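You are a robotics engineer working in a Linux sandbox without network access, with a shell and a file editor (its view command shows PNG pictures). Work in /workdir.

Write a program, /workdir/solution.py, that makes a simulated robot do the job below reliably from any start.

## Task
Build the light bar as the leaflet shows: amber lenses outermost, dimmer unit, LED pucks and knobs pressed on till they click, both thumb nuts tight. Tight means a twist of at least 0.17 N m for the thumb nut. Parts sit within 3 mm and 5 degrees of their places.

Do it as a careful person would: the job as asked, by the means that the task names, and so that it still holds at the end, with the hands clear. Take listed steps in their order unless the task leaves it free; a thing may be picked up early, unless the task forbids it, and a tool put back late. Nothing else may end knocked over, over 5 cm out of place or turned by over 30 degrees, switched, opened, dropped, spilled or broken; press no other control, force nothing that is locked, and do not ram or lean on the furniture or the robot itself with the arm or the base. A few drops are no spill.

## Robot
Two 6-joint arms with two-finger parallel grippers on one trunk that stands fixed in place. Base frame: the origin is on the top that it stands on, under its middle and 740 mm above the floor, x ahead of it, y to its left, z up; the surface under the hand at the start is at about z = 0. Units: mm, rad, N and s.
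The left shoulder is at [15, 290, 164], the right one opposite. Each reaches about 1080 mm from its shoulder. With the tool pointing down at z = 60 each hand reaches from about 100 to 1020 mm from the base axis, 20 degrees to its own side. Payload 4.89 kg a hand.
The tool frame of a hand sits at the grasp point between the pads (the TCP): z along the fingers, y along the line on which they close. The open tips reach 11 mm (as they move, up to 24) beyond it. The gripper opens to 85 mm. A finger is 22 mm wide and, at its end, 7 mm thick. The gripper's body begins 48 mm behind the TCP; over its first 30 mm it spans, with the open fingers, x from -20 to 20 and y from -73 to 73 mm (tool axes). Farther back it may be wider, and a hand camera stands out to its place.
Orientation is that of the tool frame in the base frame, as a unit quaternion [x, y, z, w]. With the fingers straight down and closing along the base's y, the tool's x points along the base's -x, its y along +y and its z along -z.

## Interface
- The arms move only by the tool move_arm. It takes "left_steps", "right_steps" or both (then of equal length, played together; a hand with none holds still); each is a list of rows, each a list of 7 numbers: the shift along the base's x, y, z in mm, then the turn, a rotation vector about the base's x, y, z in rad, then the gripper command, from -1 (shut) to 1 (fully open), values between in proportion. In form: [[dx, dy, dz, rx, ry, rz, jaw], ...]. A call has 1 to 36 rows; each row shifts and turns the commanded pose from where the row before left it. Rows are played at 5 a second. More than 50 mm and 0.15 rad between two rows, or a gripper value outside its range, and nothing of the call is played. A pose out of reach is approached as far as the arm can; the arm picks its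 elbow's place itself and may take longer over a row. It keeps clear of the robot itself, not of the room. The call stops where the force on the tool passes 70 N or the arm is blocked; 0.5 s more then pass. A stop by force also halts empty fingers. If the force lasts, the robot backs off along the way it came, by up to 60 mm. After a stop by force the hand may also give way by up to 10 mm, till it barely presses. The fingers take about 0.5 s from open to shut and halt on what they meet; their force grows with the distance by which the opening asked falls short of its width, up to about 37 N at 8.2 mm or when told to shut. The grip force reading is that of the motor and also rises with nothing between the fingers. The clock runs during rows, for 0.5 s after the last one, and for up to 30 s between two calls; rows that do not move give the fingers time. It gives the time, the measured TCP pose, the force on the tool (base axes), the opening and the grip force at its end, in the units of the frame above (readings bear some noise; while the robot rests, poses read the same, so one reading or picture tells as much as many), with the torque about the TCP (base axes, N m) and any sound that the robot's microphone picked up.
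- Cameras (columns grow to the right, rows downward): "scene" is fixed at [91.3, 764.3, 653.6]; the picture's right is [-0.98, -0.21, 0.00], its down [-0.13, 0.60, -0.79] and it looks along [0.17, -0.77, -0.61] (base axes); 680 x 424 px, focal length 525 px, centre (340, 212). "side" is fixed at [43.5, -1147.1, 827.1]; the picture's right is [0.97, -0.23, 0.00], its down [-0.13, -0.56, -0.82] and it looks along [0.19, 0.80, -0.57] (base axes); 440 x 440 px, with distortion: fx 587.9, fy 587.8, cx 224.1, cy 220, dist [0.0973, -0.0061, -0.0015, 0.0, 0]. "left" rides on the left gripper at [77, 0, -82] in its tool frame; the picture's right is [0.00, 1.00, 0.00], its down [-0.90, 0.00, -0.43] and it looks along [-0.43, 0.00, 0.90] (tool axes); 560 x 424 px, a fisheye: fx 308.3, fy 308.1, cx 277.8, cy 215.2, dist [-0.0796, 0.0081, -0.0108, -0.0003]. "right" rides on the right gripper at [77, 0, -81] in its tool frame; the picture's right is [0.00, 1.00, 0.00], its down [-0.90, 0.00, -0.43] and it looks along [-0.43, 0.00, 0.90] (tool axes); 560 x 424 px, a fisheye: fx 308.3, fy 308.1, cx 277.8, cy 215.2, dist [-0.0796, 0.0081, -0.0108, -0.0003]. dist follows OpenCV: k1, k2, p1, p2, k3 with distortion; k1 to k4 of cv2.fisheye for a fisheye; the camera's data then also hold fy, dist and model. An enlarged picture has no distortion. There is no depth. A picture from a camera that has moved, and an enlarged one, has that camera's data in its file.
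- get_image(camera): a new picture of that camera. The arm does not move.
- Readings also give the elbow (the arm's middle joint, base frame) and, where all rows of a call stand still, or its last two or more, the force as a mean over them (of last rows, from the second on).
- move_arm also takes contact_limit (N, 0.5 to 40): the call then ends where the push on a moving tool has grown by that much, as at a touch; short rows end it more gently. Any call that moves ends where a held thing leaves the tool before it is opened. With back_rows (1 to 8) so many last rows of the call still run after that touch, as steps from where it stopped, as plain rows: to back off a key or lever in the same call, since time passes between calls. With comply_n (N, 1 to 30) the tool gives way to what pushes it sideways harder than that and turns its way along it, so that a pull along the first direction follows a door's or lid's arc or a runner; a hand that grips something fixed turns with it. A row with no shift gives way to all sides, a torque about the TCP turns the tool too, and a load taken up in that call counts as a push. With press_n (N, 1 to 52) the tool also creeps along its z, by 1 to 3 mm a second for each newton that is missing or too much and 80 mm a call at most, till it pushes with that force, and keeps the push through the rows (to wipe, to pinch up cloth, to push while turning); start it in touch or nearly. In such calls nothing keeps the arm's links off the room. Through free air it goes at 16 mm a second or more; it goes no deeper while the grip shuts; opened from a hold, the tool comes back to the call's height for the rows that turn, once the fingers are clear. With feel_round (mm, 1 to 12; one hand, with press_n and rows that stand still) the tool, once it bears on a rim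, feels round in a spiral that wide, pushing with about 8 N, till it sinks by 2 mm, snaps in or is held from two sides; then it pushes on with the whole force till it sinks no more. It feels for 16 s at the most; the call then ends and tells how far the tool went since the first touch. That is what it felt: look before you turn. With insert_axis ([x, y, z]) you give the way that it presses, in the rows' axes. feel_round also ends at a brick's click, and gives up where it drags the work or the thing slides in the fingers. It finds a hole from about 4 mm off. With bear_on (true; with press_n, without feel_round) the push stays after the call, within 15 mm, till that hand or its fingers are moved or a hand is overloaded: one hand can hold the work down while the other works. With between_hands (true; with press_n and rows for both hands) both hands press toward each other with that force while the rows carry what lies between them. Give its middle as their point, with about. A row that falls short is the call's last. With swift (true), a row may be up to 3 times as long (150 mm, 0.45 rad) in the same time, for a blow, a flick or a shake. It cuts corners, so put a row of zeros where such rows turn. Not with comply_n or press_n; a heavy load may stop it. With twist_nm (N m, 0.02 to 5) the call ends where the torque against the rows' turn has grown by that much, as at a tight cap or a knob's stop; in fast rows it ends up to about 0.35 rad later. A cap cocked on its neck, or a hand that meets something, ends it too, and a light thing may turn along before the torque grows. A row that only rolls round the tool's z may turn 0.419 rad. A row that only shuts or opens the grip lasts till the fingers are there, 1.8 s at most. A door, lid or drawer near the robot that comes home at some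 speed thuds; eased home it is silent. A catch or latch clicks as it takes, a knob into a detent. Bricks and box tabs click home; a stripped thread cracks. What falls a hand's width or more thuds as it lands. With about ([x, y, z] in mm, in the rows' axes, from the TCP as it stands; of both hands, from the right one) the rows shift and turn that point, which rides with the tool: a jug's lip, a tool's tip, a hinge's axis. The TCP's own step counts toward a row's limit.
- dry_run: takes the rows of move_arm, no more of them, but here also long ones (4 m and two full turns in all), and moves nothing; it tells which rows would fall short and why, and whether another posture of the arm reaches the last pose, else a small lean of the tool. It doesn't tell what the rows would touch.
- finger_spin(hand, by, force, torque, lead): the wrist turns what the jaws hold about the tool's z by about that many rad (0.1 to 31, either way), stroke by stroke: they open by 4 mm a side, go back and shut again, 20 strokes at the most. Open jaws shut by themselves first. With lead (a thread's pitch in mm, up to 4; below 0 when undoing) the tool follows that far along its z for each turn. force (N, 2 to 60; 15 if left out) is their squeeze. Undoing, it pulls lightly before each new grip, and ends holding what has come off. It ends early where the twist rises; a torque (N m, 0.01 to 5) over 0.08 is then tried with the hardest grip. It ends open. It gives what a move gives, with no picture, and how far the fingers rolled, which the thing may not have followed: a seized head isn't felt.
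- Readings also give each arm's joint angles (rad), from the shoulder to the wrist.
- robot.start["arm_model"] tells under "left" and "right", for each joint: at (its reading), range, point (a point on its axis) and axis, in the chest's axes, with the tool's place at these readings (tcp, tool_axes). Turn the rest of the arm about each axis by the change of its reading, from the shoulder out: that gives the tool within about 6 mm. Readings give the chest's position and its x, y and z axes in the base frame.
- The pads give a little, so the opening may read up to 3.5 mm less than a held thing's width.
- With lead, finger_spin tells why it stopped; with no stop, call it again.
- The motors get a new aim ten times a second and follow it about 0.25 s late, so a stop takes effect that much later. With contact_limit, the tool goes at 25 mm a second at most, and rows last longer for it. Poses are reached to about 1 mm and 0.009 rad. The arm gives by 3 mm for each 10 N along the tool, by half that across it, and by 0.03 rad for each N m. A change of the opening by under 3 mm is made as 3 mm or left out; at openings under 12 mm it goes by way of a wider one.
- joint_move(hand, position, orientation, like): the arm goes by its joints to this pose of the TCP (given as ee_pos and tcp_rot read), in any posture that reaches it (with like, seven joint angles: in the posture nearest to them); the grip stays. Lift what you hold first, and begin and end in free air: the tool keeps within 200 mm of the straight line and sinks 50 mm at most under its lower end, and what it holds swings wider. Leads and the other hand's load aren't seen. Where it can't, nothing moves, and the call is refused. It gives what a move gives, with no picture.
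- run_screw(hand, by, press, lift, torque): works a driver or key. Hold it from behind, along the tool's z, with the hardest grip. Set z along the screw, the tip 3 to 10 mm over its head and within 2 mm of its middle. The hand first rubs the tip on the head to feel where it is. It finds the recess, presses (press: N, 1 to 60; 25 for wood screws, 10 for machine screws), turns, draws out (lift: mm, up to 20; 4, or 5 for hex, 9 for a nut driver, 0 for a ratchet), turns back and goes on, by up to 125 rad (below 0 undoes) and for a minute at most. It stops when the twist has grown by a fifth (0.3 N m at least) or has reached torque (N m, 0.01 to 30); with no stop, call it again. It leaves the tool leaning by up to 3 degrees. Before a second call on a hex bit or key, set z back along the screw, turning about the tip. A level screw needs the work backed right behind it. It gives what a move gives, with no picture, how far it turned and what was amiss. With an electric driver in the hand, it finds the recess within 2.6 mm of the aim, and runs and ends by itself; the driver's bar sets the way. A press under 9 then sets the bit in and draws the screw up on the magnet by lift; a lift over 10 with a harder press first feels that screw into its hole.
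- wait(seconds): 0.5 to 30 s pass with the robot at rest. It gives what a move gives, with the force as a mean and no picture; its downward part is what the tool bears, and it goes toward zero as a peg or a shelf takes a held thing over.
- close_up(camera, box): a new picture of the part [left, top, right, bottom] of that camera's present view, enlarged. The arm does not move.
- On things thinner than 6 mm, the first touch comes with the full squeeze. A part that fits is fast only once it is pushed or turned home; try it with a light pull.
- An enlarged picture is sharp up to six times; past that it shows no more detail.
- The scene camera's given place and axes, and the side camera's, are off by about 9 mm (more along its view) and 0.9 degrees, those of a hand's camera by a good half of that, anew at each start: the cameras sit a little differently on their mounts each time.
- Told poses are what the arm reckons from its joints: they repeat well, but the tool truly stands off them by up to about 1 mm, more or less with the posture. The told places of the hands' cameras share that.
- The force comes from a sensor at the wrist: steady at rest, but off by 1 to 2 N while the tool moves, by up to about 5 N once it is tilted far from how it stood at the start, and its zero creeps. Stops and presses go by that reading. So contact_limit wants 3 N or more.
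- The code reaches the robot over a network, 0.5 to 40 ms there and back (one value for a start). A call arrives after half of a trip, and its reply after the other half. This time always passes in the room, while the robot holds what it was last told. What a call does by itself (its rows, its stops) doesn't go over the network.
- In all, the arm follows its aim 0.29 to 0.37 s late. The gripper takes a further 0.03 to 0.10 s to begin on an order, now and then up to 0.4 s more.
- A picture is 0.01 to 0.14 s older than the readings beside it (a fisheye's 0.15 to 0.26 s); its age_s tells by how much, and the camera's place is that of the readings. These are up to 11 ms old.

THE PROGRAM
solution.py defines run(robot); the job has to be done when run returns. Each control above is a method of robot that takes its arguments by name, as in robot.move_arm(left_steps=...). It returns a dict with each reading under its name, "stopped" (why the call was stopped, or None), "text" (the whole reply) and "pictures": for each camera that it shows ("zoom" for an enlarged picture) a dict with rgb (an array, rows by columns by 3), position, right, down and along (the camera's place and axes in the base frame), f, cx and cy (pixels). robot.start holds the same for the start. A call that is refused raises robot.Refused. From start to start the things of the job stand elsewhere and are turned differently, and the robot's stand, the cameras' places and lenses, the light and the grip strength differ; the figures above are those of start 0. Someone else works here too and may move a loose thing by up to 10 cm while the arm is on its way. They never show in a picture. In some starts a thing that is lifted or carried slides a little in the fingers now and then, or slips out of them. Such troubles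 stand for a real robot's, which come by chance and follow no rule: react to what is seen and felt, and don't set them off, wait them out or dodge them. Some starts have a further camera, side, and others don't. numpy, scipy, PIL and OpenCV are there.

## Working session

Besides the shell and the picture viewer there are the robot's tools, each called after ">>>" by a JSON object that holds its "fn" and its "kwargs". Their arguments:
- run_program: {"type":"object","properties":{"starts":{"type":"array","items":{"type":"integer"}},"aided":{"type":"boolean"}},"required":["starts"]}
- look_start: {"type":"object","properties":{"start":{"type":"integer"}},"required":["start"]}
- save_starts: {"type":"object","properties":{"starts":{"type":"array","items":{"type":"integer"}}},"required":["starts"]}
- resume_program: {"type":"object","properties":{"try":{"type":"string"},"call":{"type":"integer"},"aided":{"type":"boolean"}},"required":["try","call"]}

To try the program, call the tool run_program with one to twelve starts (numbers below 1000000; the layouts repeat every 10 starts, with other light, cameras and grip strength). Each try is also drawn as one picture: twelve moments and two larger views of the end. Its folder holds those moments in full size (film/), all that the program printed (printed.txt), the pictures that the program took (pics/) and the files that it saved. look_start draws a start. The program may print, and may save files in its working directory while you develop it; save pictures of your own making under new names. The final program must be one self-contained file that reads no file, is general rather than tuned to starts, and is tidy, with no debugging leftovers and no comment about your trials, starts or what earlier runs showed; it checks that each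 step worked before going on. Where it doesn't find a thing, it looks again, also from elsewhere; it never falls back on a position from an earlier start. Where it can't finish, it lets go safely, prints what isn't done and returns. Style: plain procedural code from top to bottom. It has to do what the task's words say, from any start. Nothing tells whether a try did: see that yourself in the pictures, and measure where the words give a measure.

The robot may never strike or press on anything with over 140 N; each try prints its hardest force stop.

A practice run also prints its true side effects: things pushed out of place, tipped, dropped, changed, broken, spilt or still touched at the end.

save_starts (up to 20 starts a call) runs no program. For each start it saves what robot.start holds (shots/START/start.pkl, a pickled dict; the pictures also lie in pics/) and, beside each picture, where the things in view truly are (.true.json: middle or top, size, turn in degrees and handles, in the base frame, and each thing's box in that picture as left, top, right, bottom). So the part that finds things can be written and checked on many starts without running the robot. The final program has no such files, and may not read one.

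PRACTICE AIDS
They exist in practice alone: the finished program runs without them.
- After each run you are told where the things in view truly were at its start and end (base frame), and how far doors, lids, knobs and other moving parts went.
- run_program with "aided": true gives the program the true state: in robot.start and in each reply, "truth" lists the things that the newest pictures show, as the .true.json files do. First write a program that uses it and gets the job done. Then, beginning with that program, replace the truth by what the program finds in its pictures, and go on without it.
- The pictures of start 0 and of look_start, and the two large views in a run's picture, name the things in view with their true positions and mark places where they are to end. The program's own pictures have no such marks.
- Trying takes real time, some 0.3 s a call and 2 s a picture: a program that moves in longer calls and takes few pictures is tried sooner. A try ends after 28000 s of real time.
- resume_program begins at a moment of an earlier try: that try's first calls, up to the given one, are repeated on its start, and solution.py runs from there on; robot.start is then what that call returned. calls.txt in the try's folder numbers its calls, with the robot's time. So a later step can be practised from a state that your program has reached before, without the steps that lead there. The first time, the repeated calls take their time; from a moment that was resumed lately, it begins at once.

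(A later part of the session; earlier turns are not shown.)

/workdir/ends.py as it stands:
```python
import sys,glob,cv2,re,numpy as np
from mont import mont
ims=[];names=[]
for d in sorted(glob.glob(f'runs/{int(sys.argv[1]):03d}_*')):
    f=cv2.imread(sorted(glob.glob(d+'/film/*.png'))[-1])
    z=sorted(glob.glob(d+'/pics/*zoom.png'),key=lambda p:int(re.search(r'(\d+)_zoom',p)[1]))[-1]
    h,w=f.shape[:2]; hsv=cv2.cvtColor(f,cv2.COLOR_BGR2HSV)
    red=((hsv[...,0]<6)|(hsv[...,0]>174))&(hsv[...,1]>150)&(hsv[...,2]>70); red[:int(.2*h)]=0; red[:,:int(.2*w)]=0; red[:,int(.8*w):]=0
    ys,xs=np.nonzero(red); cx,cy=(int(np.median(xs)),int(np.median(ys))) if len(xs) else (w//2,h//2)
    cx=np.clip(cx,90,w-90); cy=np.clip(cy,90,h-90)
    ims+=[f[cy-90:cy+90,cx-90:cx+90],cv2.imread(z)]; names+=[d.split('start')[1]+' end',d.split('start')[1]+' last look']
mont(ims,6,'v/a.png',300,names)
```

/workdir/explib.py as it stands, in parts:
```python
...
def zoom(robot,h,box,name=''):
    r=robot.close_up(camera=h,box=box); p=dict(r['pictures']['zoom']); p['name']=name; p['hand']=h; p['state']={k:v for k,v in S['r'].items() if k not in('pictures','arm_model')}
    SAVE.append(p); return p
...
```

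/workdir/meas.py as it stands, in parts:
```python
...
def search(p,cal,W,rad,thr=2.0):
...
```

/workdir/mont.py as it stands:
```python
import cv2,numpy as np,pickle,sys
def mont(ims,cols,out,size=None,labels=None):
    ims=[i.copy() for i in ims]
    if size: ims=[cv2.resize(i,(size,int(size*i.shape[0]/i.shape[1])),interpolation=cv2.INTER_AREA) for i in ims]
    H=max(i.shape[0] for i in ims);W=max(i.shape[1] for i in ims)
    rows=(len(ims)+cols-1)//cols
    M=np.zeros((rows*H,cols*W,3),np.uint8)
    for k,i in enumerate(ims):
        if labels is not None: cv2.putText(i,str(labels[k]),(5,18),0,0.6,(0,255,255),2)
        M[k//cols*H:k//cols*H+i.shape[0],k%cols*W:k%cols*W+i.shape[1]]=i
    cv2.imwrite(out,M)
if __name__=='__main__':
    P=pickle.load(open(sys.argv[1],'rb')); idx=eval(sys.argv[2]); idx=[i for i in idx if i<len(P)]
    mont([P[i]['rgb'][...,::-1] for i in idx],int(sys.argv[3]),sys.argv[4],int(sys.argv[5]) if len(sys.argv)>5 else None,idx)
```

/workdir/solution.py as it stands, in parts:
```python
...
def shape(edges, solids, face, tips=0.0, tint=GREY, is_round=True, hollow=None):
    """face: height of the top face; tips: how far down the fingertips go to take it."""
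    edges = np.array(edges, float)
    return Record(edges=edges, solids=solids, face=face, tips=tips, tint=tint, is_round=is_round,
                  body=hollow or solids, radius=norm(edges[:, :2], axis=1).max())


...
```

>>> {"fn": "run_program", "kwargs": {"starts": [181,196,200,201,202,203,204,205,206,207,208,209]}}

```text
start 181: the program ran to its end; ended at 1660 s after 969 calls; force stops 0; side effects: none; picture: runs/050_start181/film.png
truly, at the start (base frame, mm): heat sink middle [197.0, 114.0, 40.0], turned -96.0 degrees; reflector cup middle [360.0, 510.0, 21.0], turned -89.0 degrees; amber lens middle [184.0, -138.0, 13.0], turned -101.0 degrees; reflector cup middle [432.0, 513.0, 21.0], turned -89.0 degrees; opal lens middle [241.0, -224.0, 13.0], turned -101.0 degrees; reflector cup middle [431.0, 441.0, 21.0], turned -89.0 degrees; opal lens middle [168.0, -208.0, 13.0], turned -101.0 degrees; reflector cup middle [435.0, 368.0, 21.0], turned -89.0 degrees; amber lens middle [256.0, -150.0, 13.0], turned -101.0 degrees; light bar cover middle [382.0, 133.0, 23.0], turned -95.0 degrees; spacer sleeve middle [154.0, -283.0, 25.0], turned -101.0 degrees; spacer sleeve middle [213.0, -294.0, 25.0], turned -101.0 degrees; dimmer unit middle [284.0, 504.0, 32.0], turned -86.0 degrees; led puck middle [283.0, 426.0, 10.0], turned -89.0 degrees; led puck middle [288.0, 362.0, 10.0], turned -89.0 degrees; led puck middle [356.0, 362.0, 10.0], turned -89.0 degrees
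truly, at the end (base frame, mm): heat sink middle [195.0, 114.0, 40.0], turned -95.0 degrees; reflector cup middle [190.0, 58.0, 41.0], turned -170.0 degrees; amber lens middle [185.0, 11.0, 61.0], turned -92.0 degrees; reflector cup middle [186.0, 11.0, 41.0], turned -161.0 degrees; opal lens middle [189.0, 59.0, 61.0], turned -77.0 degrees; reflector cup middle [205.0, 218.0, 41.0], turned -140.0 degrees; opal lens middle [200.0, 170.0, 61.0], turned -77.0 degrees; reflector cup middle [201.0, 170.0, 41.0], turned -155.0 degrees; amber lens middle [204.0, 218.0, 61.0], turned -73.0 degrees; light bar cover middle [196.0, 114.0, 47.0], turned -95.0 degrees; spacer sleeve middle [209.0, 255.0, 45.0], turned -138.0 degrees; spacer sleeve middle [182.0, -26.0, 45.0], turned -76.0 degrees; dimmer unit middle [195.0, 114.0, 52.0], turned -95.0 degrees; led puck middle [190.0, 59.0, 30.0], turned -155.0 degrees; led puck middle [201.0, 170.0, 30.0], turned -154.0 degrees; led puck middle [205.0, 218.0, 30.0], turned -124.0 degrees
The light bar is built.

start 196: the program ran to its end; ended at 1502 s after 685 calls; force stops 0; side effects: none; picture: runs/050_start196/film.png
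truly, at the start (base frame, mm): heat sink middle [235.0, -92.0, 40.0], turned -88.0 degrees; reflector cup middle [240.0, 300.0, 21.0], turned -89.0 degrees; amber lens middle [254.0, -344.0, 13.0], turned -84.0 degrees; reflector cup middle [312.0, 303.0, 21.0], turned -89.0 degrees; opal lens middle [333.0, -411.0, 13.0], turned -84.0 degrees; reflector cup middle [311.0, 231.0, 21.0], turned -89.0 degrees; opal lens middle [259.0, -416.0, 13.0], turned -84.0 degrees; reflector cup middle [315.0, 158.0, 21.0], turned -89.0 degrees; amber lens middle [327.0, -335.0, 13.0], turned -84.0 degrees; light bar cover middle [392.0, -77.0, 23.0], turned -81.0 degrees; spacer sleeve middle [266.0, -492.0, 25.0], turned -84.0 degrees; spacer sleeve middle [326.0, -486.0, 25.0], turned -84.0 degrees; dimmer unit middle [164.0, 296.0, 32.0], turned -86.0 degrees; led puck middle [163.0, 218.0, 10.0], turned -89.0 degrees; led puck middle [168.0, 154.0, 10.0], turned -89.0 degrees; led puck middle [236.0, 152.0, 10.0], turned -89.0 degrees
truly, at the end (base frame, mm): heat sink middle [234.0, -93.0, 40.0], turned -88.0 degrees; reflector cup middle [233.0, -37.0, 41.0], turned -132.0 degrees; amber lens middle [237.0, -197.0, 61.0], turned -38.0 degrees; reflector cup middle [231.0, 11.0, 41.0], turned -132.0 degrees; opal lens middle [237.0, -149.0, 61.0], turned -23.0 degrees; reflector cup middle [236.0, -149.0, 41.0], turned -133.0 degrees; opal lens middle [233.0, -37.0, 61.0], turned -22.0 degrees; reflector cup middle [237.0, -197.0, 41.0], turned -117.0 degrees; amber lens middle [231.0, 11.0, 61.0], turned -37.0 degrees; light bar cover middle [234.0, -94.0, 47.0], turned -88.0 degrees; spacer sleeve middle [230.0, 48.0, 45.0], turned 8.0 degrees; spacer sleeve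 middle [239.0, -234.0, 45.0], turned 5.0 degrees; dimmer unit middle [234.0, -93.0, 52.0], turned -88.0 degrees; led puck middle [231.0, 11.0, 30.0], turned -102.0 degrees; led puck middle [237.0, -197.0, 30.0], turned -102.0 degrees; led puck middle [236.0, -149.0, 30.0], turned -102.0 degrees
The light bar is built.

start 200: the program ran to its end; ended at 1488 s after 757 calls; force stops 0; side effects: none; picture: runs/050_start200/film.png
truly, at the start (base frame, mm): heat sink middle [225.0, -32.0, 40.0], turned -97.0 degrees; reflector cup middle [286.0, 355.0, 21.0], turned -85.0 degrees; amber lens middle [226.0, -285.0, 13.0], turned -97.0 degrees; reflector cup middle [358.0, 363.0, 21.0], turned -85.0 degrees; opal lens middle [287.0, -368.0, 13.0], turned -97.0 degrees; reflector cup middle [362.0, 291.0, 21.0], turned -85.0 degrees; opal lens middle [214.0, -357.0, 13.0], turned -97.0 degrees; reflector cup middle [371.0, 219.0, 21.0], turned -85.0 degrees; amber lens middle [298.0, -293.0, 13.0], turned -97.0 degrees; light bar cover middle [354.0, -39.0, 23.0], turned -77.0 degrees; spacer sleeve middle [205.0, -432.0, 25.0], turned -97.0 degrees; spacer sleeve middle [264.0, -440.0, 25.0], turned -97.0 degrees; dimmer unit middle [211.0, 345.0, 32.0], turned -82.0 degrees; led puck middle [215.0, 267.0, 10.0], turned -85.0 degrees; led puck middle [224.0, 204.0, 10.0], turned -85.0 degrees; led puck middle [292.0, 207.0, 10.0], turned -85.0 degrees
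truly, at the end (base frame, mm): heat sink middle [223.0, -32.0, 40.0], turned -98.0 degrees; reflector cup middle [215.0, -88.0, 41.0], turned -138.0 degrees; amber lens middle [209.0, -135.0, 61.0], turned -75.0 degrees; reflector cup middle [209.0, -136.0, 41.0], turned -138.0 degrees; opal lens middle [215.0, -87.0, 61.0], turned -44.0 degrees; reflector cup middle [230.0, 23.0, 41.0], turned -123.0 degrees; opal lens middle [230.0, 23.0, 61.0], turned -44.0 degrees; reflector cup middle [236.0, 71.0, 41.0], turned -123.0 degrees; amber lens middle [236.0, 71.0, 61.0], turned -60.0 degrees; light bar cover middle [223.0, -32.0, 47.0], turned -98.0 degrees; spacer sleeve middle [241.0, 108.0, 45.0], turned -30.0 degrees; spacer sleeve middle [204.0, -172.0, 45.0], turned -30.0 degrees; dimmer unit middle [223.0, -32.0, 52.0], turned -98.0 degrees; led puck middle [215.0, -88.0, 30.0], turned -108.0 degrees; led puck middle [230.0, 23.0, 30.0], turned -123.0 degrees; led puck middle [236.0, 71.0, 30.0], turned -108.0 degrees
The light bar is built.

start 201: the program ran to its end; ended at 1601 s after 892 calls; force stops 0; side effects: none; picture: runs/050_start201/film.png
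truly, at the start (base frame, mm): heat sink middle [197.0, 114.0, 40.0], turned -96.0 degrees; reflector cup middle [359.0, 510.0, 21.0], turned -89.0 degrees; amber lens middle [184.0, -138.0, 13.0], turned -101.0 degrees; reflector cup middle [431.0, 513.0, 21.0], turned -89.0 degrees; opal lens middle [241.0, -224.0, 13.0], turned -101.0 degrees; reflector cup middle [431.0, 441.0, 21.0], turned -89.0 degrees; opal lens middle [168.0, -208.0, 13.0], turned -101.0 degrees; reflector cup middle [435.0, 368.0, 21.0], turned -89.0 degrees; amber lens middle [256.0, -150.0, 13.0], turned -101.0 degrees; light bar cover middle [382.0, 133.0, 23.0], turned -95.0 degrees; spacer sleeve middle [154.0, -283.0, 25.0], turned -101.0 degrees; spacer sleeve middle [213.0, -294.0, 25.0], turned -101.0 degrees; dimmer unit middle [284.0, 505.0, 32.0], turned -86.0 degrees; led puck middle [283.0, 426.0, 10.0], turned -89.0 degrees; led puck middle [288.0, 363.0, 10.0], turned -89.0 degrees; led puck middle [356.0, 362.0, 10.0], turned -89.0 degrees
truly, at the end (base frame, mm): heat sink middle [194.0, 114.0, 40.0], turned -95.0 degrees; reflector cup middle [189.0, 58.0, 41.0], turned -169.0 degrees; amber lens middle [185.0, 11.0, 61.0], turned -92.0 degrees; reflector cup middle [184.0, 11.0, 41.0], turned -169.0 degrees; opal lens middle [189.0, 58.0, 61.0], turned -77.0 degrees; reflector cup middle [204.0, 217.0, 41.0], turned -139.0 degrees; opal lens middle [200.0, 169.0, 61.0], turned -77.0 degrees; reflector cup middle [200.0, 169.0, 41.0], turned -155.0 degrees; amber lens middle [204.0, 217.0, 61.0], turned 134.0 degrees; light bar cover middle [193.0, 113.0, 47.0], turned -95.0 degrees; spacer sleeve middle [206.0, 254.0, 45.0], turned 161.0 degrees; dimmer unit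 middle [194.0, 114.0, 52.0], turned -95.0 degrees; led puck middle [184.0, 10.0, 30.0], turned -154.0 degrees; led puck middle [188.0, 58.0, 30.0], turned -137.0 degrees; led puck middle [203.0, 218.0, 30.0], turned -124.0 degrees; led puck middle [199.0, 170.0, 30.0], turned -169.0 degrees
The light bar is built.

start 202: the program ran to its end; ended at 1500 s after 816 calls; force stops 0; side effects: none; picture: runs/050_start202/film.png
truly, at the start (base frame, mm): heat sink middle [187.0, -82.0, 40.0], turned 88.0 degrees; reflector cup middle [261.0, 344.0, 21.0], turned -82.0 degrees; amber lens middle [291.0, -327.0, 13.0], turned -109.0 degrees; reflector cup middle [332.0, 357.0, 21.0], turned -82.0 degrees; opal lens middle [336.0, -421.0, 13.0], turned -109.0 degrees; reflector cup middle [341.0, 285.0, 21.0], turned -82.0 degrees; opal lens middle [266.0, -395.0, 13.0], turned -109.0 degrees; reflector cup middle [354.0, 214.0, 21.0], turned -82.0 degrees; amber lens middle [361.0, -349.0, 13.0], turned -109.0 degrees; light bar cover middle [356.0, -71.0, 23.0], turned 70.0 degrees; spacer sleeve middle [242.0, -467.0, 25.0], turned -109.0 degrees; spacer sleeve middle [299.0, -486.0, 25.0], turned -109.0 degrees; dimmer unit middle [187.0, 329.0, 32.0], turned -79.0 degrees; led puck middle [196.0, 252.0, 10.0], turned -82.0 degrees; led puck middle [209.0, 189.0, 10.0], turned -82.0 degrees; led puck middle [277.0, 197.0, 10.0], turned -82.0 degrees
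truly, at the end (base frame, mm): heat sink middle [185.0, -83.0, 40.0], turned 87.0 degrees; reflector cup middle [187.0, -28.0, 41.0], turned -144.0 degrees; amber lens middle [190.0, 21.0, 61.0], turned -52.0 degrees; reflector cup middle [190.0, 21.0, 41.0], turned -144.0 degrees; opal lens middle [183.0, -139.0, 61.0], turned -36.0 degrees; reflector cup middle [181.0, -187.0, 41.0], turned -99.0 degrees; opal lens middle [188.0, -28.0, 61.0], turned -21.0 degrees; reflector cup middle [183.0, -139.0, 41.0], turned -129.0 degrees; amber lens middle [181.0, -188.0, 61.0], turned -66.0 degrees; light bar cover middle [185.0, -83.0, 47.0], turned 88.0 degrees; spacer sleeve middle [178.0, -224.0, 45.0], turned -6.0 degrees; spacer sleeve middle [191.0, 58.0, 45.0], turned -23.0 degrees; dimmer unit middle [185.0, -83.0, 52.0], turned -93.0 degrees; led puck middle [187.0, -27.0, 30.0], turned -129.0 degrees; led puck middle [189.0, 21.0, 30.0], turned -99.0 degrees; led puck middle [182.0, -139.0, 30.0], turned -54.0 degrees
The light bar is built.

start 203: the program ran to its end; ended at 1597 s after 857 calls; force stops 0; side effects: none; picture: runs/050_start203/film.png
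truly, at the start (base frame, mm): heat sink middle [251.0, -71.0, 40.0], turned -96.0 degrees; reflector cup middle [266.0, 348.0, 21.0], turned -93.0 degrees; amber lens middle [219.0, -342.0, 13.0], turned -97.0 degrees; reflector cup middle [338.0, 347.0, 21.0], turned -93.0 degrees; opal lens middle [281.0, -424.0, 13.0], turned -97.0 degrees; reflector cup middle [332.0, 275.0, 21.0], turned -93.0 degrees; opal lens middle [208.0, -413.0, 13.0], turned -97.0 degrees; reflector cup middle [332.0, 202.0, 21.0], turned -93.0 degrees; amber lens middle [291.0, -349.0, 13.0], turned -97.0 degrees; light bar cover middle [387.0, -102.0, 23.0], turned -96.0 degrees; spacer sleeve middle [199.0, -489.0, 25.0], turned -97.0 degrees; spacer sleeve middle [258.0, -496.0, 25.0], turned -97.0 degrees; dimmer unit middle [190.0, 348.0, 32.0], turned -90.0 degrees; led puck middle [184.0, 270.0, 10.0], turned -93.0 degrees; led puck middle [185.0, 206.0, 10.0], turned -93.0 degrees; led puck middle [253.0, 201.0, 10.0], turned -93.0 degrees
truly, at the end (base frame, mm): heat sink middle [249.0, -71.0, 40.0], turned -96.0 degrees; reflector cup middle [243.0, -127.0, 41.0], turned -144.0 degrees; amber lens middle [238.0, -175.0, 61.0], turned -74.0 degrees; reflector cup middle [255.0, -16.0, 41.0], turned -149.0 degrees; opal lens middle [243.0, -126.0, 61.0], turned -43.0 degrees; reflector cup middle [238.0, -174.0, 41.0], turned -112.0 degrees; opal lens middle [256.0, -16.0, 61.0], turned -29.0 degrees; reflector cup middle [261.0, 32.0, 41.0], turned -114.0 degrees; amber lens middle [260.0, 32.0, 61.0], turned -43.0 degrees; light bar cover middle [250.0, -71.0, 47.0], turned -96.0 degrees; spacer sleeve middle [264.0, 69.0, 45.0], turned 2.0 degrees; spacer sleeve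 middle [235.0, -211.0, 45.0], turned -14.0 degrees; dimmer unit middle [249.0, -71.0, 52.0], turned -96.0 degrees; led puck middle [255.0, -16.0, 30.0], turned -129.0 degrees; led puck middle [243.0, -127.0, 30.0], turned -99.0 degrees; led puck middle [260.0, 32.0, 30.0], turned -114.0 degrees
The light bar is built.

start 204: the program ran to its end; ended at 1555 s after 771 calls; force stops 0; side effects: none; picture: runs/050_start204/film.png
truly, at the start (base frame, mm): heat sink middle [229.0, 11.0, 40.0], turned -89.0 degrees; reflector cup middle [278.0, 410.0, 21.0], turned -90.0 degrees; amber lens middle [223.0, -301.0, 13.0], turned -64.0 degrees; reflector cup middle [350.0, 412.0, 21.0], turned -90.0 degrees; opal lens middle [321.0, -335.0, 13.0], turned -64.0 degrees; reflector cup middle [348.0, 340.0, 21.0], turned -90.0 degrees; opal lens middle [253.0, -366.0, 13.0], turned -64.0 degrees; reflector cup middle [350.0, 267.0, 21.0], turned -90.0 degrees; amber lens middle [288.0, -267.0, 13.0], turned -64.0 degrees; light bar cover middle [356.0, 5.0, 23.0], turned -86.0 degrees; spacer sleeve middle [287.0, -434.0, 25.0], turned -64.0 degrees; spacer sleeve middle [341.0, -408.0, 25.0], turned -64.0 degrees; dimmer unit middle [202.0, 406.0, 32.0], turned -87.0 degrees; led puck middle [199.0, 328.0, 10.0], turned -90.0 degrees; led puck middle [203.0, 264.0, 10.0], turned -90.0 degrees; led puck middle [271.0, 262.0, 10.0], turned -90.0 degrees
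truly, at the end (base frame, mm): heat sink middle [226.0, 8.0, 40.0], turned -90.0 degrees; reflector cup middle [227.0, -96.0, 41.0], turned -165.0 degrees; amber lens middle [227.0, -96.0, 61.0], turned -33.0 degrees; reflector cup middle [226.0, -48.0, 41.0], turned -165.0 degrees; opal lens middle [227.0, -48.0, 61.0], turned -19.0 degrees; reflector cup middle [226.0, 112.0, 41.0], turned -135.0 degrees; opal lens middle [225.0, 63.0, 61.0], turned -4.0 degrees; reflector cup middle [225.0, 63.0, 41.0], turned -120.0 degrees; amber lens middle [225.0, 112.0, 61.0], turned -19.0 degrees; light bar cover middle [225.0, 7.0, 47.0], turned -90.0 degrees; spacer sleeve middle [226.0, -133.0, 45.0], turned 12.0 degrees; spacer sleeve middle [226.0, 149.0, 45.0], turned 13.0 degrees; dimmer unit middle [226.0, 8.0, 52.0], turned -90.0 degrees; led puck middle [226.0, 112.0, 30.0], turned -120.0 degrees; led puck middle [226.0, -48.0, 30.0], turned -120.0 degrees; led puck middle [226.0, -96.0, 30.0], turned -135.0 degrees
The light bar is built.

start 205: the program ran to its end; ended at 1562 s after 773 calls; force stops 0; side effects: none; picture: runs/050_start205/film.png
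truly, at the start (base frame, mm): heat sink middle [272.0, 18.0, 40.0], turned -90.0 degrees; reflector cup middle [345.0, 435.0, 21.0], turned -100.0 degrees; amber lens middle [195.0, -278.0, 13.0], turned -87.0 degrees; reflector cup middle [416.0, 424.0, 21.0], turned -100.0 degrees; opal lens middle [271.0, -348.0, 13.0], turned -87.0 degrees; reflector cup middle [401.0, 354.0, 21.0], turned -100.0 degrees; opal lens middle [197.0, -350.0, 13.0], turned -87.0 degrees; reflector cup middle [391.0, 281.0, 21.0], turned -100.0 degrees; amber lens middle [268.0, -272.0, 13.0], turned -87.0 degrees; light bar cover middle [412.0, 6.0, 23.0], turned -113.0 degrees; spacer sleeve middle [201.0, -426.0, 25.0], turned -87.0 degrees; spacer sleeve middle [261.0, -423.0, 25.0], turned -87.0 degrees; dimmer unit middle [269.0, 444.0, 32.0], turned -97.0 degrees; led puck middle [253.0, 368.0, 10.0], turned -100.0 degrees; led puck middle [246.0, 304.0, 10.0], turned -100.0 degrees; led puck middle [313.0, 290.0, 10.0], turned -100.0 degrees
truly, at the end (base frame, mm): heat sink middle [271.0, 18.0, 40.0], turned -90.0 degrees; reflector cup middle [272.0, -86.0, 41.0], turned -160.0 degrees; amber lens middle [273.0, -86.0, 61.0], turned -72.0 degrees; reflector cup middle [272.0, 74.0, 41.0], turned -160.0 degrees; opal lens middle [272.0, 74.0, 61.0], turned -46.0 degrees; reflector cup middle [272.0, -38.0, 41.0], turned -148.0 degrees; opal lens middle [273.0, -38.0, 61.0], turned -56.0 degrees; reflector cup middle [272.0, 122.0, 41.0], turned -146.0 degrees; amber lens middle [272.0, 122.0, 61.0], turned -42.0 degrees; light bar cover middle [272.0, 18.0, 47.0], turned -90.0 degrees; spacer sleeve middle [272.0, -123.0, 45.0], turned -40.0 degrees; dimmer unit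 middle [271.0, 18.0, 52.0], turned -90.0 degrees; led puck middle [271.0, 74.0, 30.0], turned -160.0 degrees; led puck middle [272.0, -38.0, 30.0], turned -131.0 degrees; led puck middle [272.0, -86.0, 30.0], turned -130.0 degrees; led puck middle [271.0, 122.0, 30.0], turned -145.0 degrees
The light bar is built.

start 206: the program ran to its end; ended at 1521 s after 704 calls; force stops 0; side effects: none; picture: runs/050_start206/film.png
truly, at the start (base frame, mm): heat sink middle [235.0, -92.0, 40.0], turned -88.0 degrees; reflector cup middle [240.0, 300.0, 21.0], turned -89.0 degrees; amber lens middle [254.0, -344.0, 13.0], turned -84.0 degrees; reflector cup middle [312.0, 303.0, 21.0], turned -89.0 degrees; opal lens middle [333.0, -411.0, 13.0], turned -84.0 degrees; reflector cup middle [311.0, 231.0, 21.0], turned -89.0 degrees; opal lens middle [259.0, -416.0, 13.0], turned -84.0 degrees; reflector cup middle [315.0, 158.0, 21.0], turned -89.0 degrees; amber lens middle [327.0, -335.0, 13.0], turned -84.0 degrees; light bar cover middle [392.0, -77.0, 23.0], turned -81.0 degrees; spacer sleeve middle [266.0, -492.0, 25.0], turned -84.0 degrees; spacer sleeve middle [326.0, -486.0, 25.0], turned -84.0 degrees; dimmer unit middle [164.0, 296.0, 32.0], turned -86.0 degrees; led puck middle [163.0, 218.0, 10.0], turned -89.0 degrees; led puck middle [168.0, 154.0, 10.0], turned -89.0 degrees; led puck middle [236.0, 152.0, 10.0], turned -89.0 degrees
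truly, at the end (base frame, mm): heat sink middle [234.0, -92.0, 40.0], turned -88.0 degrees; reflector cup middle [230.0, 11.0, 41.0], turned -132.0 degrees; amber lens middle [237.0, -196.0, 61.0], turned -52.0 degrees; reflector cup middle [238.0, -196.0, 41.0], turned -132.0 degrees; opal lens middle [236.0, -148.0, 61.0], turned -22.0 degrees; reflector cup middle [232.0, -37.0, 41.0], turned -132.0 degrees; opal lens middle [232.0, -37.0, 61.0], turned -23.0 degrees; reflector cup middle [236.0, -149.0, 41.0], turned -117.0 degrees; amber lens middle [230.0, 12.0, 61.0], turned -52.0 degrees; light bar cover middle [234.0, -93.0, 47.0], turned -88.0 degrees; spacer sleeve middle [229.0, 49.0, 45.0], turned 9.0 degrees; spacer sleeve middle [240.0, -233.0, 45.0], turned 9.0 degrees; dimmer unit middle [234.0, -92.0, 52.0], turned -88.0 degrees; led puck middle [236.0, -148.0, 30.0], turned -87.0 degrees; led puck middle [230.0, 11.0, 30.0], turned -87.0 degrees; led puck middle [232.0, -36.0, 30.0], turned -101.0 degrees
The light bar is built.

start 207: the program ran to its end; ended at 1506 s after 746 calls; force stops 0; side effects: none; picture: runs/050_start207/film.png
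truly, at the start (base frame, mm): heat sink middle [255.0, 12.0, 40.0], turned -89.0 degrees; reflector cup middle [277.0, 445.0, 21.0], turned -66.0 degrees; amber lens middle [259.0, -229.0, 13.0], turned -101.0 degrees; reflector cup middle [342.0, 477.0, 21.0], turned -66.0 degrees; opal lens middle [315.0, -316.0, 13.0], turned -101.0 degrees; reflector cup middle [369.0, 410.0, 21.0], turned -66.0 degrees; opal lens middle [243.0, -300.0, 13.0], turned -101.0 degrees; reflector cup middle [402.0, 345.0, 21.0], turned -66.0 degrees; amber lens middle [331.0, -242.0, 13.0], turned -101.0 degrees; light bar cover middle [429.0, 10.0, 23.0], turned 100.0 degrees; spacer sleeve middle [227.0, -374.0, 25.0], turned -101.0 degrees; spacer sleeve middle [286.0, -386.0, 25.0], turned -101.0 degrees; dimmer unit middle [209.0, 411.0, 32.0], turned -63.0 degrees; led puck middle [239.0, 339.0, 10.0], turned -66.0 degrees; led puck middle [269.0, 282.0, 10.0], turned -66.0 degrees; led puck middle [332.0, 308.0, 10.0], turned -66.0 degrees
truly, at the end (base frame, mm): heat sink middle [252.0, 11.0, 40.0], turned -89.0 degrees; reflector cup middle [254.0, -93.0, 41.0], turned -139.0 degrees; amber lens middle [254.0, -93.0, 61.0], turned -71.0 degrees; reflector cup middle [251.0, 67.0, 41.0], turned -140.0 degrees; opal lens middle [252.0, 67.0, 61.0], turned -55.0 degrees; reflector cup middle [253.0, -45.0, 41.0], turned -134.0 degrees; opal lens middle [254.0, -45.0, 61.0], turned -70.0 degrees; reflector cup middle [250.0, 115.0, 41.0], turned -110.0 degrees; amber lens middle [251.0, 116.0, 61.0], turned -55.0 degrees; light bar cover middle [251.0, 10.0, 47.0], turned 91.0 degrees; spacer sleeve middle [249.0, 152.0, 45.0], turned -40.0 degrees; spacer sleeve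 middle [255.0, -130.0, 45.0], turned -40.0 degrees; dimmer unit middle [252.0, 11.0, 52.0], turned -89.0 degrees; led puck middle [250.0, 115.0, 30.0], turned -95.0 degrees; led puck middle [253.0, -45.0, 30.0], turned -110.0 degrees; led puck middle [254.0, -93.0, 30.0], turned -125.0 degrees
The light bar is built.

start 208: the program ran to its end; ended at 1467 s after 681 calls; force stops 0; side effects: none; picture: runs/050_start208/film.png
truly, at the start (base frame, mm): heat sink middle [181.0, -70.0, 40.0], turned 117.0 degrees; reflector cup middle [330.0, 360.0, 21.0], turned -102.0 degrees; amber lens middle [253.0, -302.0, 13.0], turned -92.0 degrees; reflector cup middle [401.0, 347.0, 21.0], turned -102.0 degrees; opal lens middle [323.0, -378.0, 13.0], turned -92.0 degrees; reflector cup middle [384.0, 277.0, 21.0], turned -102.0 degrees; opal lens middle [249.0, -374.0, 13.0], turned -92.0 degrees; reflector cup middle [371.0, 205.0, 21.0], turned -102.0 degrees; amber lens middle [326.0, -302.0, 13.0], turned -92.0 degrees; light bar cover middle [392.0, -32.0, 23.0], turned -93.0 degrees; spacer sleeve middle [246.0, -450.0, 25.0], turned -92.0 degrees; spacer sleeve middle [306.0, -452.0, 25.0], turned -92.0 degrees; dimmer unit middle [255.0, 372.0, 32.0], turned -99.0 degrees; led puck middle [236.0, 296.0, 10.0], turned -102.0 degrees; led puck middle [227.0, 233.0, 10.0], turned -102.0 degrees; led puck middle [293.0, 217.0, 10.0], turned -102.0 degrees
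truly, at the end (base frame, mm): heat sink middle [208.0, -71.0, 40.0], turned 96.0 degrees; reflector cup middle [197.0, 33.0, 41.0], turned -157.0 degrees; amber lens middle [218.0, -175.0, 61.0], turned -72.0 degrees; reflector cup middle [214.0, -126.0, 41.0], turned -159.0 degrees; opal lens middle [214.0, -126.0, 61.0], turned -42.0 degrees; reflector cup middle [218.0, -175.0, 41.0], turned -141.0 degrees; opal lens middle [203.0, -15.0, 61.0], turned -42.0 degrees; reflector cup middle [202.0, -15.0, 41.0], turned -141.0 degrees; amber lens middle [198.0, 33.0, 61.0], turned -56.0 degrees; light bar cover middle [208.0, -71.0, 47.0], turned -84.0 degrees; spacer sleeve middle [194.0, 70.0, 45.0], turned 3.0 degrees; spacer sleeve middle [222.0, -211.0, 45.0], turned 4.0 degrees; dimmer unit middle [208.0, -71.0, 52.0], turned 96.0 degrees; led puck middle [197.0, 33.0, 30.0], turned -140.0 degrees; led puck middle [218.0, -174.0, 30.0], turned -126.0 degrees; led puck middle [202.0, -15.0, 30.0], turned -125.0 degrees
The light bar is built.

start 209: the program ran to its end; ended at 1566 s after 841 calls; force stops 0; side effects: none; picture: runs/050_start209/film.png
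truly, at the start (base frame, mm): heat sink middle [227.0, 21.0, 40.0], turned -95.0 degrees; reflector cup middle [280.0, 434.0, 21.0], turned -87.0 degrees; amber lens middle [236.0, -255.0, 13.0], turned -105.0 degrees; reflector cup middle [352.0, 440.0, 21.0], turned -87.0 degrees; opal lens middle [287.0, -345.0, 13.0], turned -105.0 degrees; reflector cup middle [354.0, 368.0, 21.0], turned -87.0 degrees; opal lens middle [216.0, -324.0, 13.0], turned -105.0 degrees; reflector cup middle [361.0, 295.0, 21.0], turned -87.0 degrees; amber lens middle [308.0, -272.0, 13.0], turned -105.0 degrees; light bar cover middle [364.0, 49.0, 23.0], turned -100.0 degrees; spacer sleeve middle [197.0, -398.0, 25.0], turned -105.0 degrees; spacer sleeve middle [255.0, -413.0, 25.0], turned -105.0 degrees; dimmer unit middle [205.0, 425.0, 32.0], turned -84.0 degrees; led puck middle [207.0, 347.0, 10.0], turned -87.0 degrees; led puck middle [215.0, 284.0, 10.0], turned -87.0 degrees; led puck middle [283.0, 286.0, 10.0], turned -87.0 degrees
truly, at the end (base frame, mm): heat sink middle [227.0, 19.0, 40.0], turned -95.0 degrees; reflector cup middle [219.0, -85.0, 41.0], turned -152.0 degrees; amber lens middle [220.0, -85.0, 61.0], turned -80.0 degrees; reflector cup middle [233.0, 74.0, 41.0], turned -153.0 degrees; opal lens middle [233.0, 75.0, 61.0], turned -50.0 degrees; reflector cup middle [237.0, 122.0, 41.0], turned -137.0 degrees; opal lens middle [224.0, -37.0, 61.0], turned -64.0 degrees; reflector cup middle [223.0, -37.0, 41.0], turned -136.0 degrees; amber lens middle [237.0, 122.0, 61.0], turned -64.0 degrees; light bar cover middle [228.0, 18.0, 47.0], turned -95.0 degrees; spacer sleeve middle [240.0, 159.0, 45.0], turned -50.0 degrees; spacer sleeve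 middle [215.0, -122.0, 45.0], turned -33.0 degrees; dimmer unit middle [227.0, 19.0, 52.0], turned -95.0 degrees; led puck middle [232.0, 75.0, 30.0], turned -136.0 degrees; led puck middle [222.0, -37.0, 30.0], turned -107.0 degrees; led puck middle [218.0, -85.0, 30.0], turned -122.0 degrees
The light bar is built.
```

```bash
cd /workdir && cmp solution.py runs/050_start200/solution.py && echo same; python3 ends.py 50 >/dev/null; for d in runs/050_start*; do echo "$(basename $d): $(ls $d/pics/*zoom.png | wc -l) pics; spins $(grep -c finger_spin $d/calls.txt); $(tr '\n' '|' < $d/printed.txt)"; done
python3 - <<'EOF'
import glob,re,cv2
from mont import mont
ims=[];names=[]
def zooms(d): return sorted(glob.glob(d+'/pics/*zoom.png'),key=lambda p:int(re.search(r'(\d+)_zoom',p)[1]))
def mid(p,k=.25):
    im=cv2.imread(p); h,w=im.shape[:2]; return im[int(k*h):int((1-k)*h),int(k*w):int((1-k)*w)]
for d in sorted(glob.glob('runs/050_*')):
    z=zooms(d); n=0; spun=False
    for l in open(d+'/calls.txt'):
        if 'finger_spin' in l: spun=True
        if 'close_up' in l:
            if spun: ims.append(mid(z[n])); names.append(d[-3:]+' nut'); spun=False
            n+=1
mont(ims,8,'v/b.png',190,names)
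ims=[];names=[]
for s in (201,205):
    z=zooms(f'runs/050_start{s}')
    for i in range(len(z)-34,len(z)-16): ims.append(cv2.imread(z[i])); names.append(f'{s} #{i}')
mont(ims,9,'v/c.png',200,names)
EOF
```

```text
same
050_start181: 99 pics; spins 8; The light bar is built.|
050_start196: 95 pics; spins 8; The light bar is built.|
050_start200: 95 pics; spins 7; The light bar is built.|
050_start201: 95 pics; spins 9; The light bar is built.|
050_start202: 100 pics; spins 6; The light bar is built.|
050_start203: 99 pics; spins 8; The light bar is built.|
050_start204: 95 pics; spins 8; The light bar is built.|
050_start205: 100 pics; spins 8; The light bar is built.|
050_start206: 97 pics; spins 8; The light bar is built.|
050_start207: 95 pics; spins 8; The light bar is built.|
050_start208: 96 pics; spins 6; The light bar is built.|
050_start209: 100 pics; spins 8; The light bar is built.|
```

View /workdir/v/a.png

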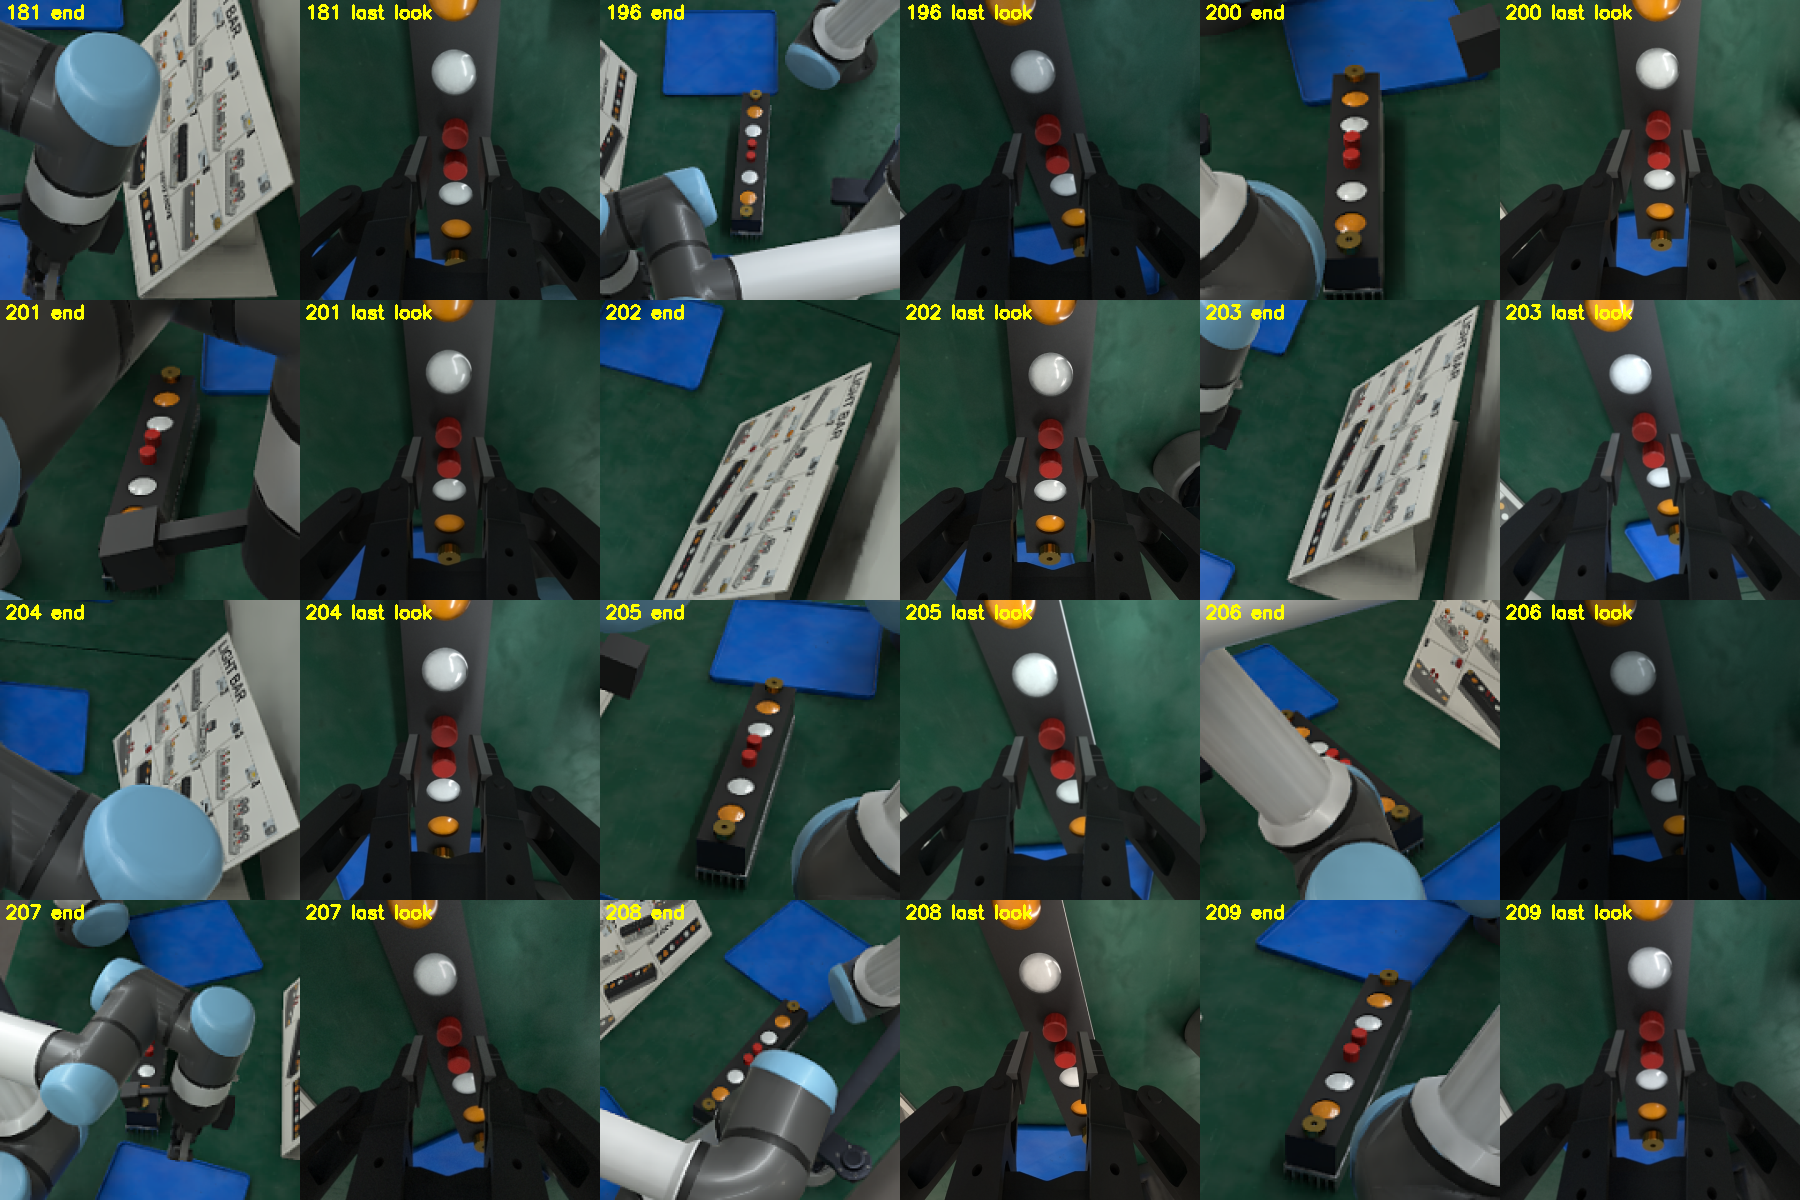

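View /workdir/v/b.png

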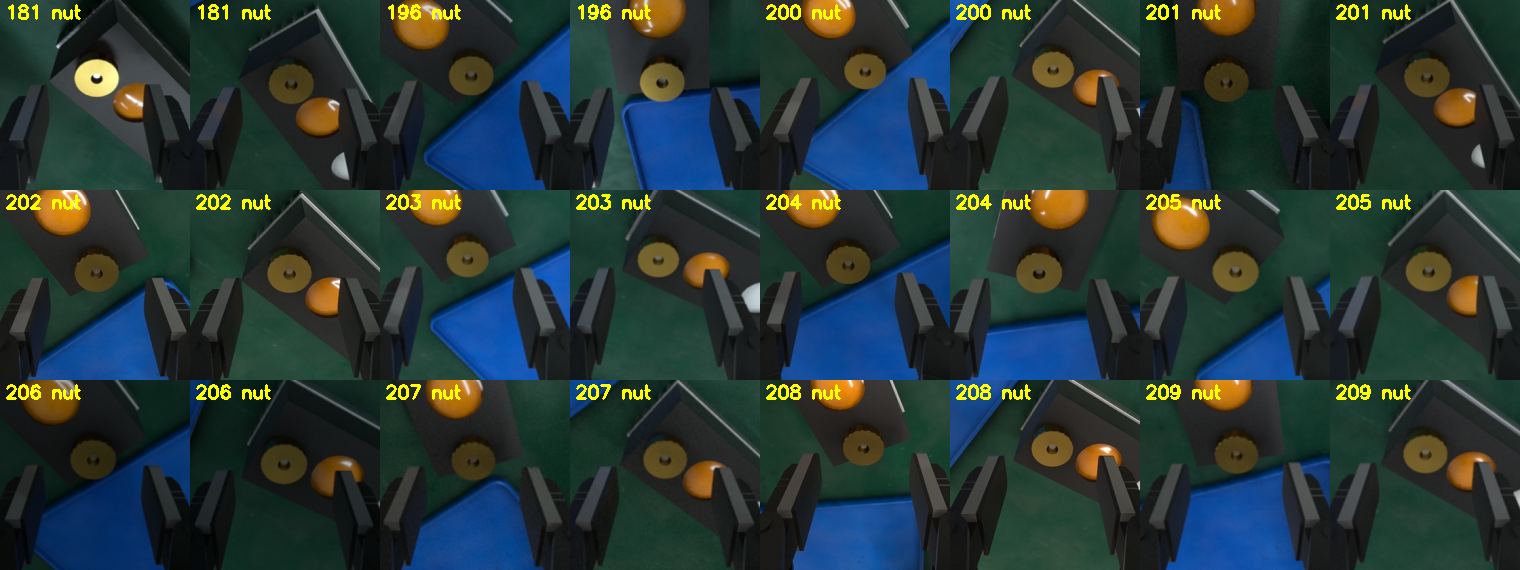

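View /workdir/v/c.png

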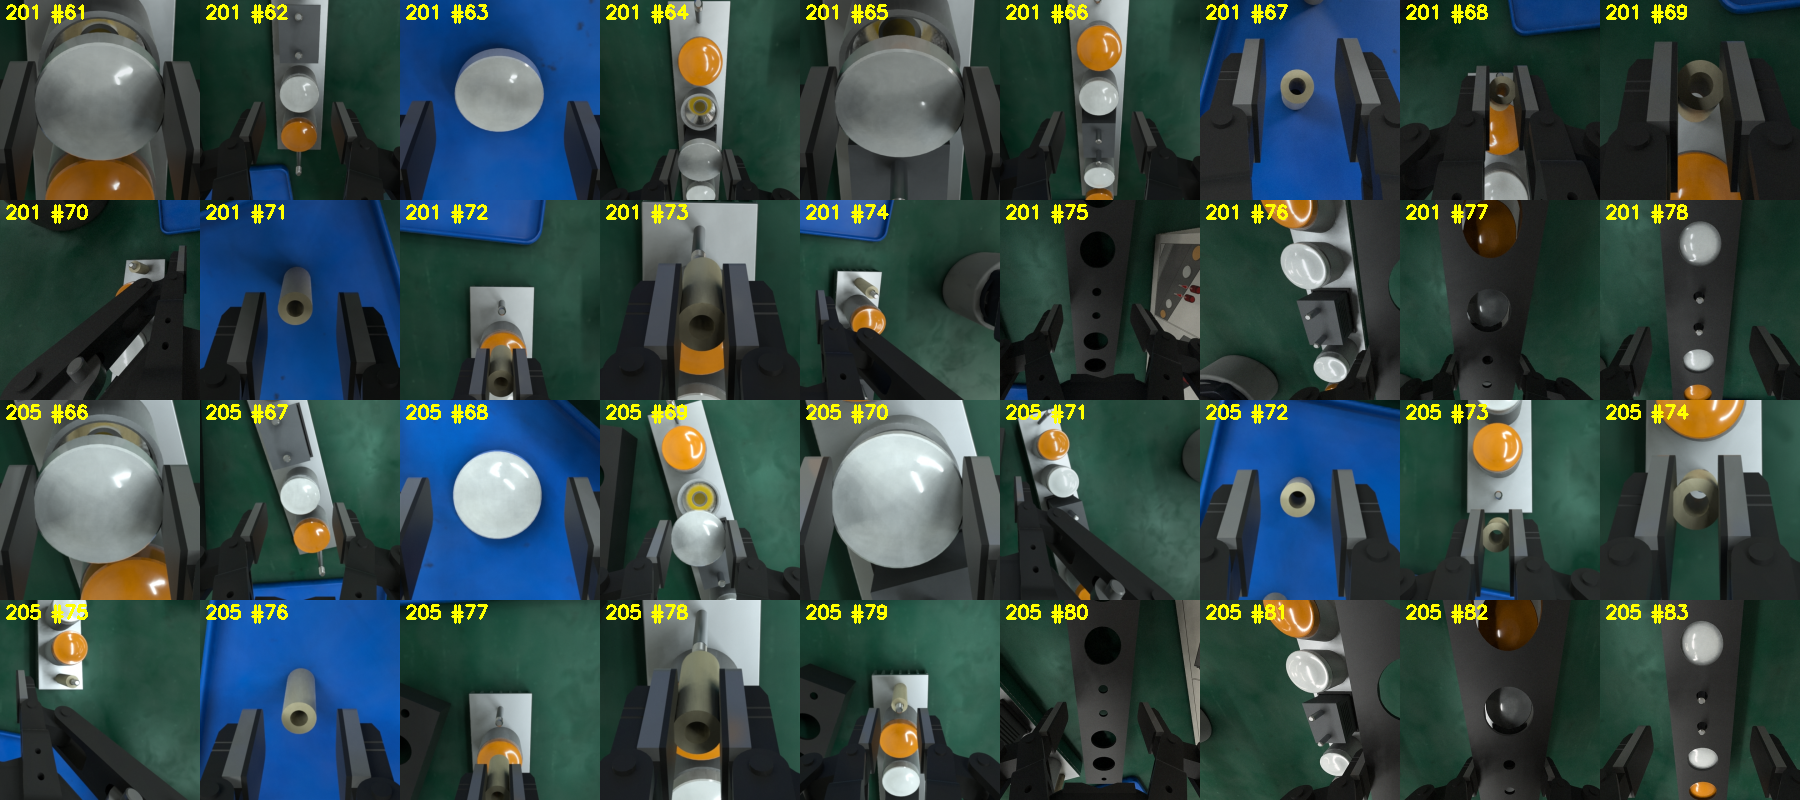

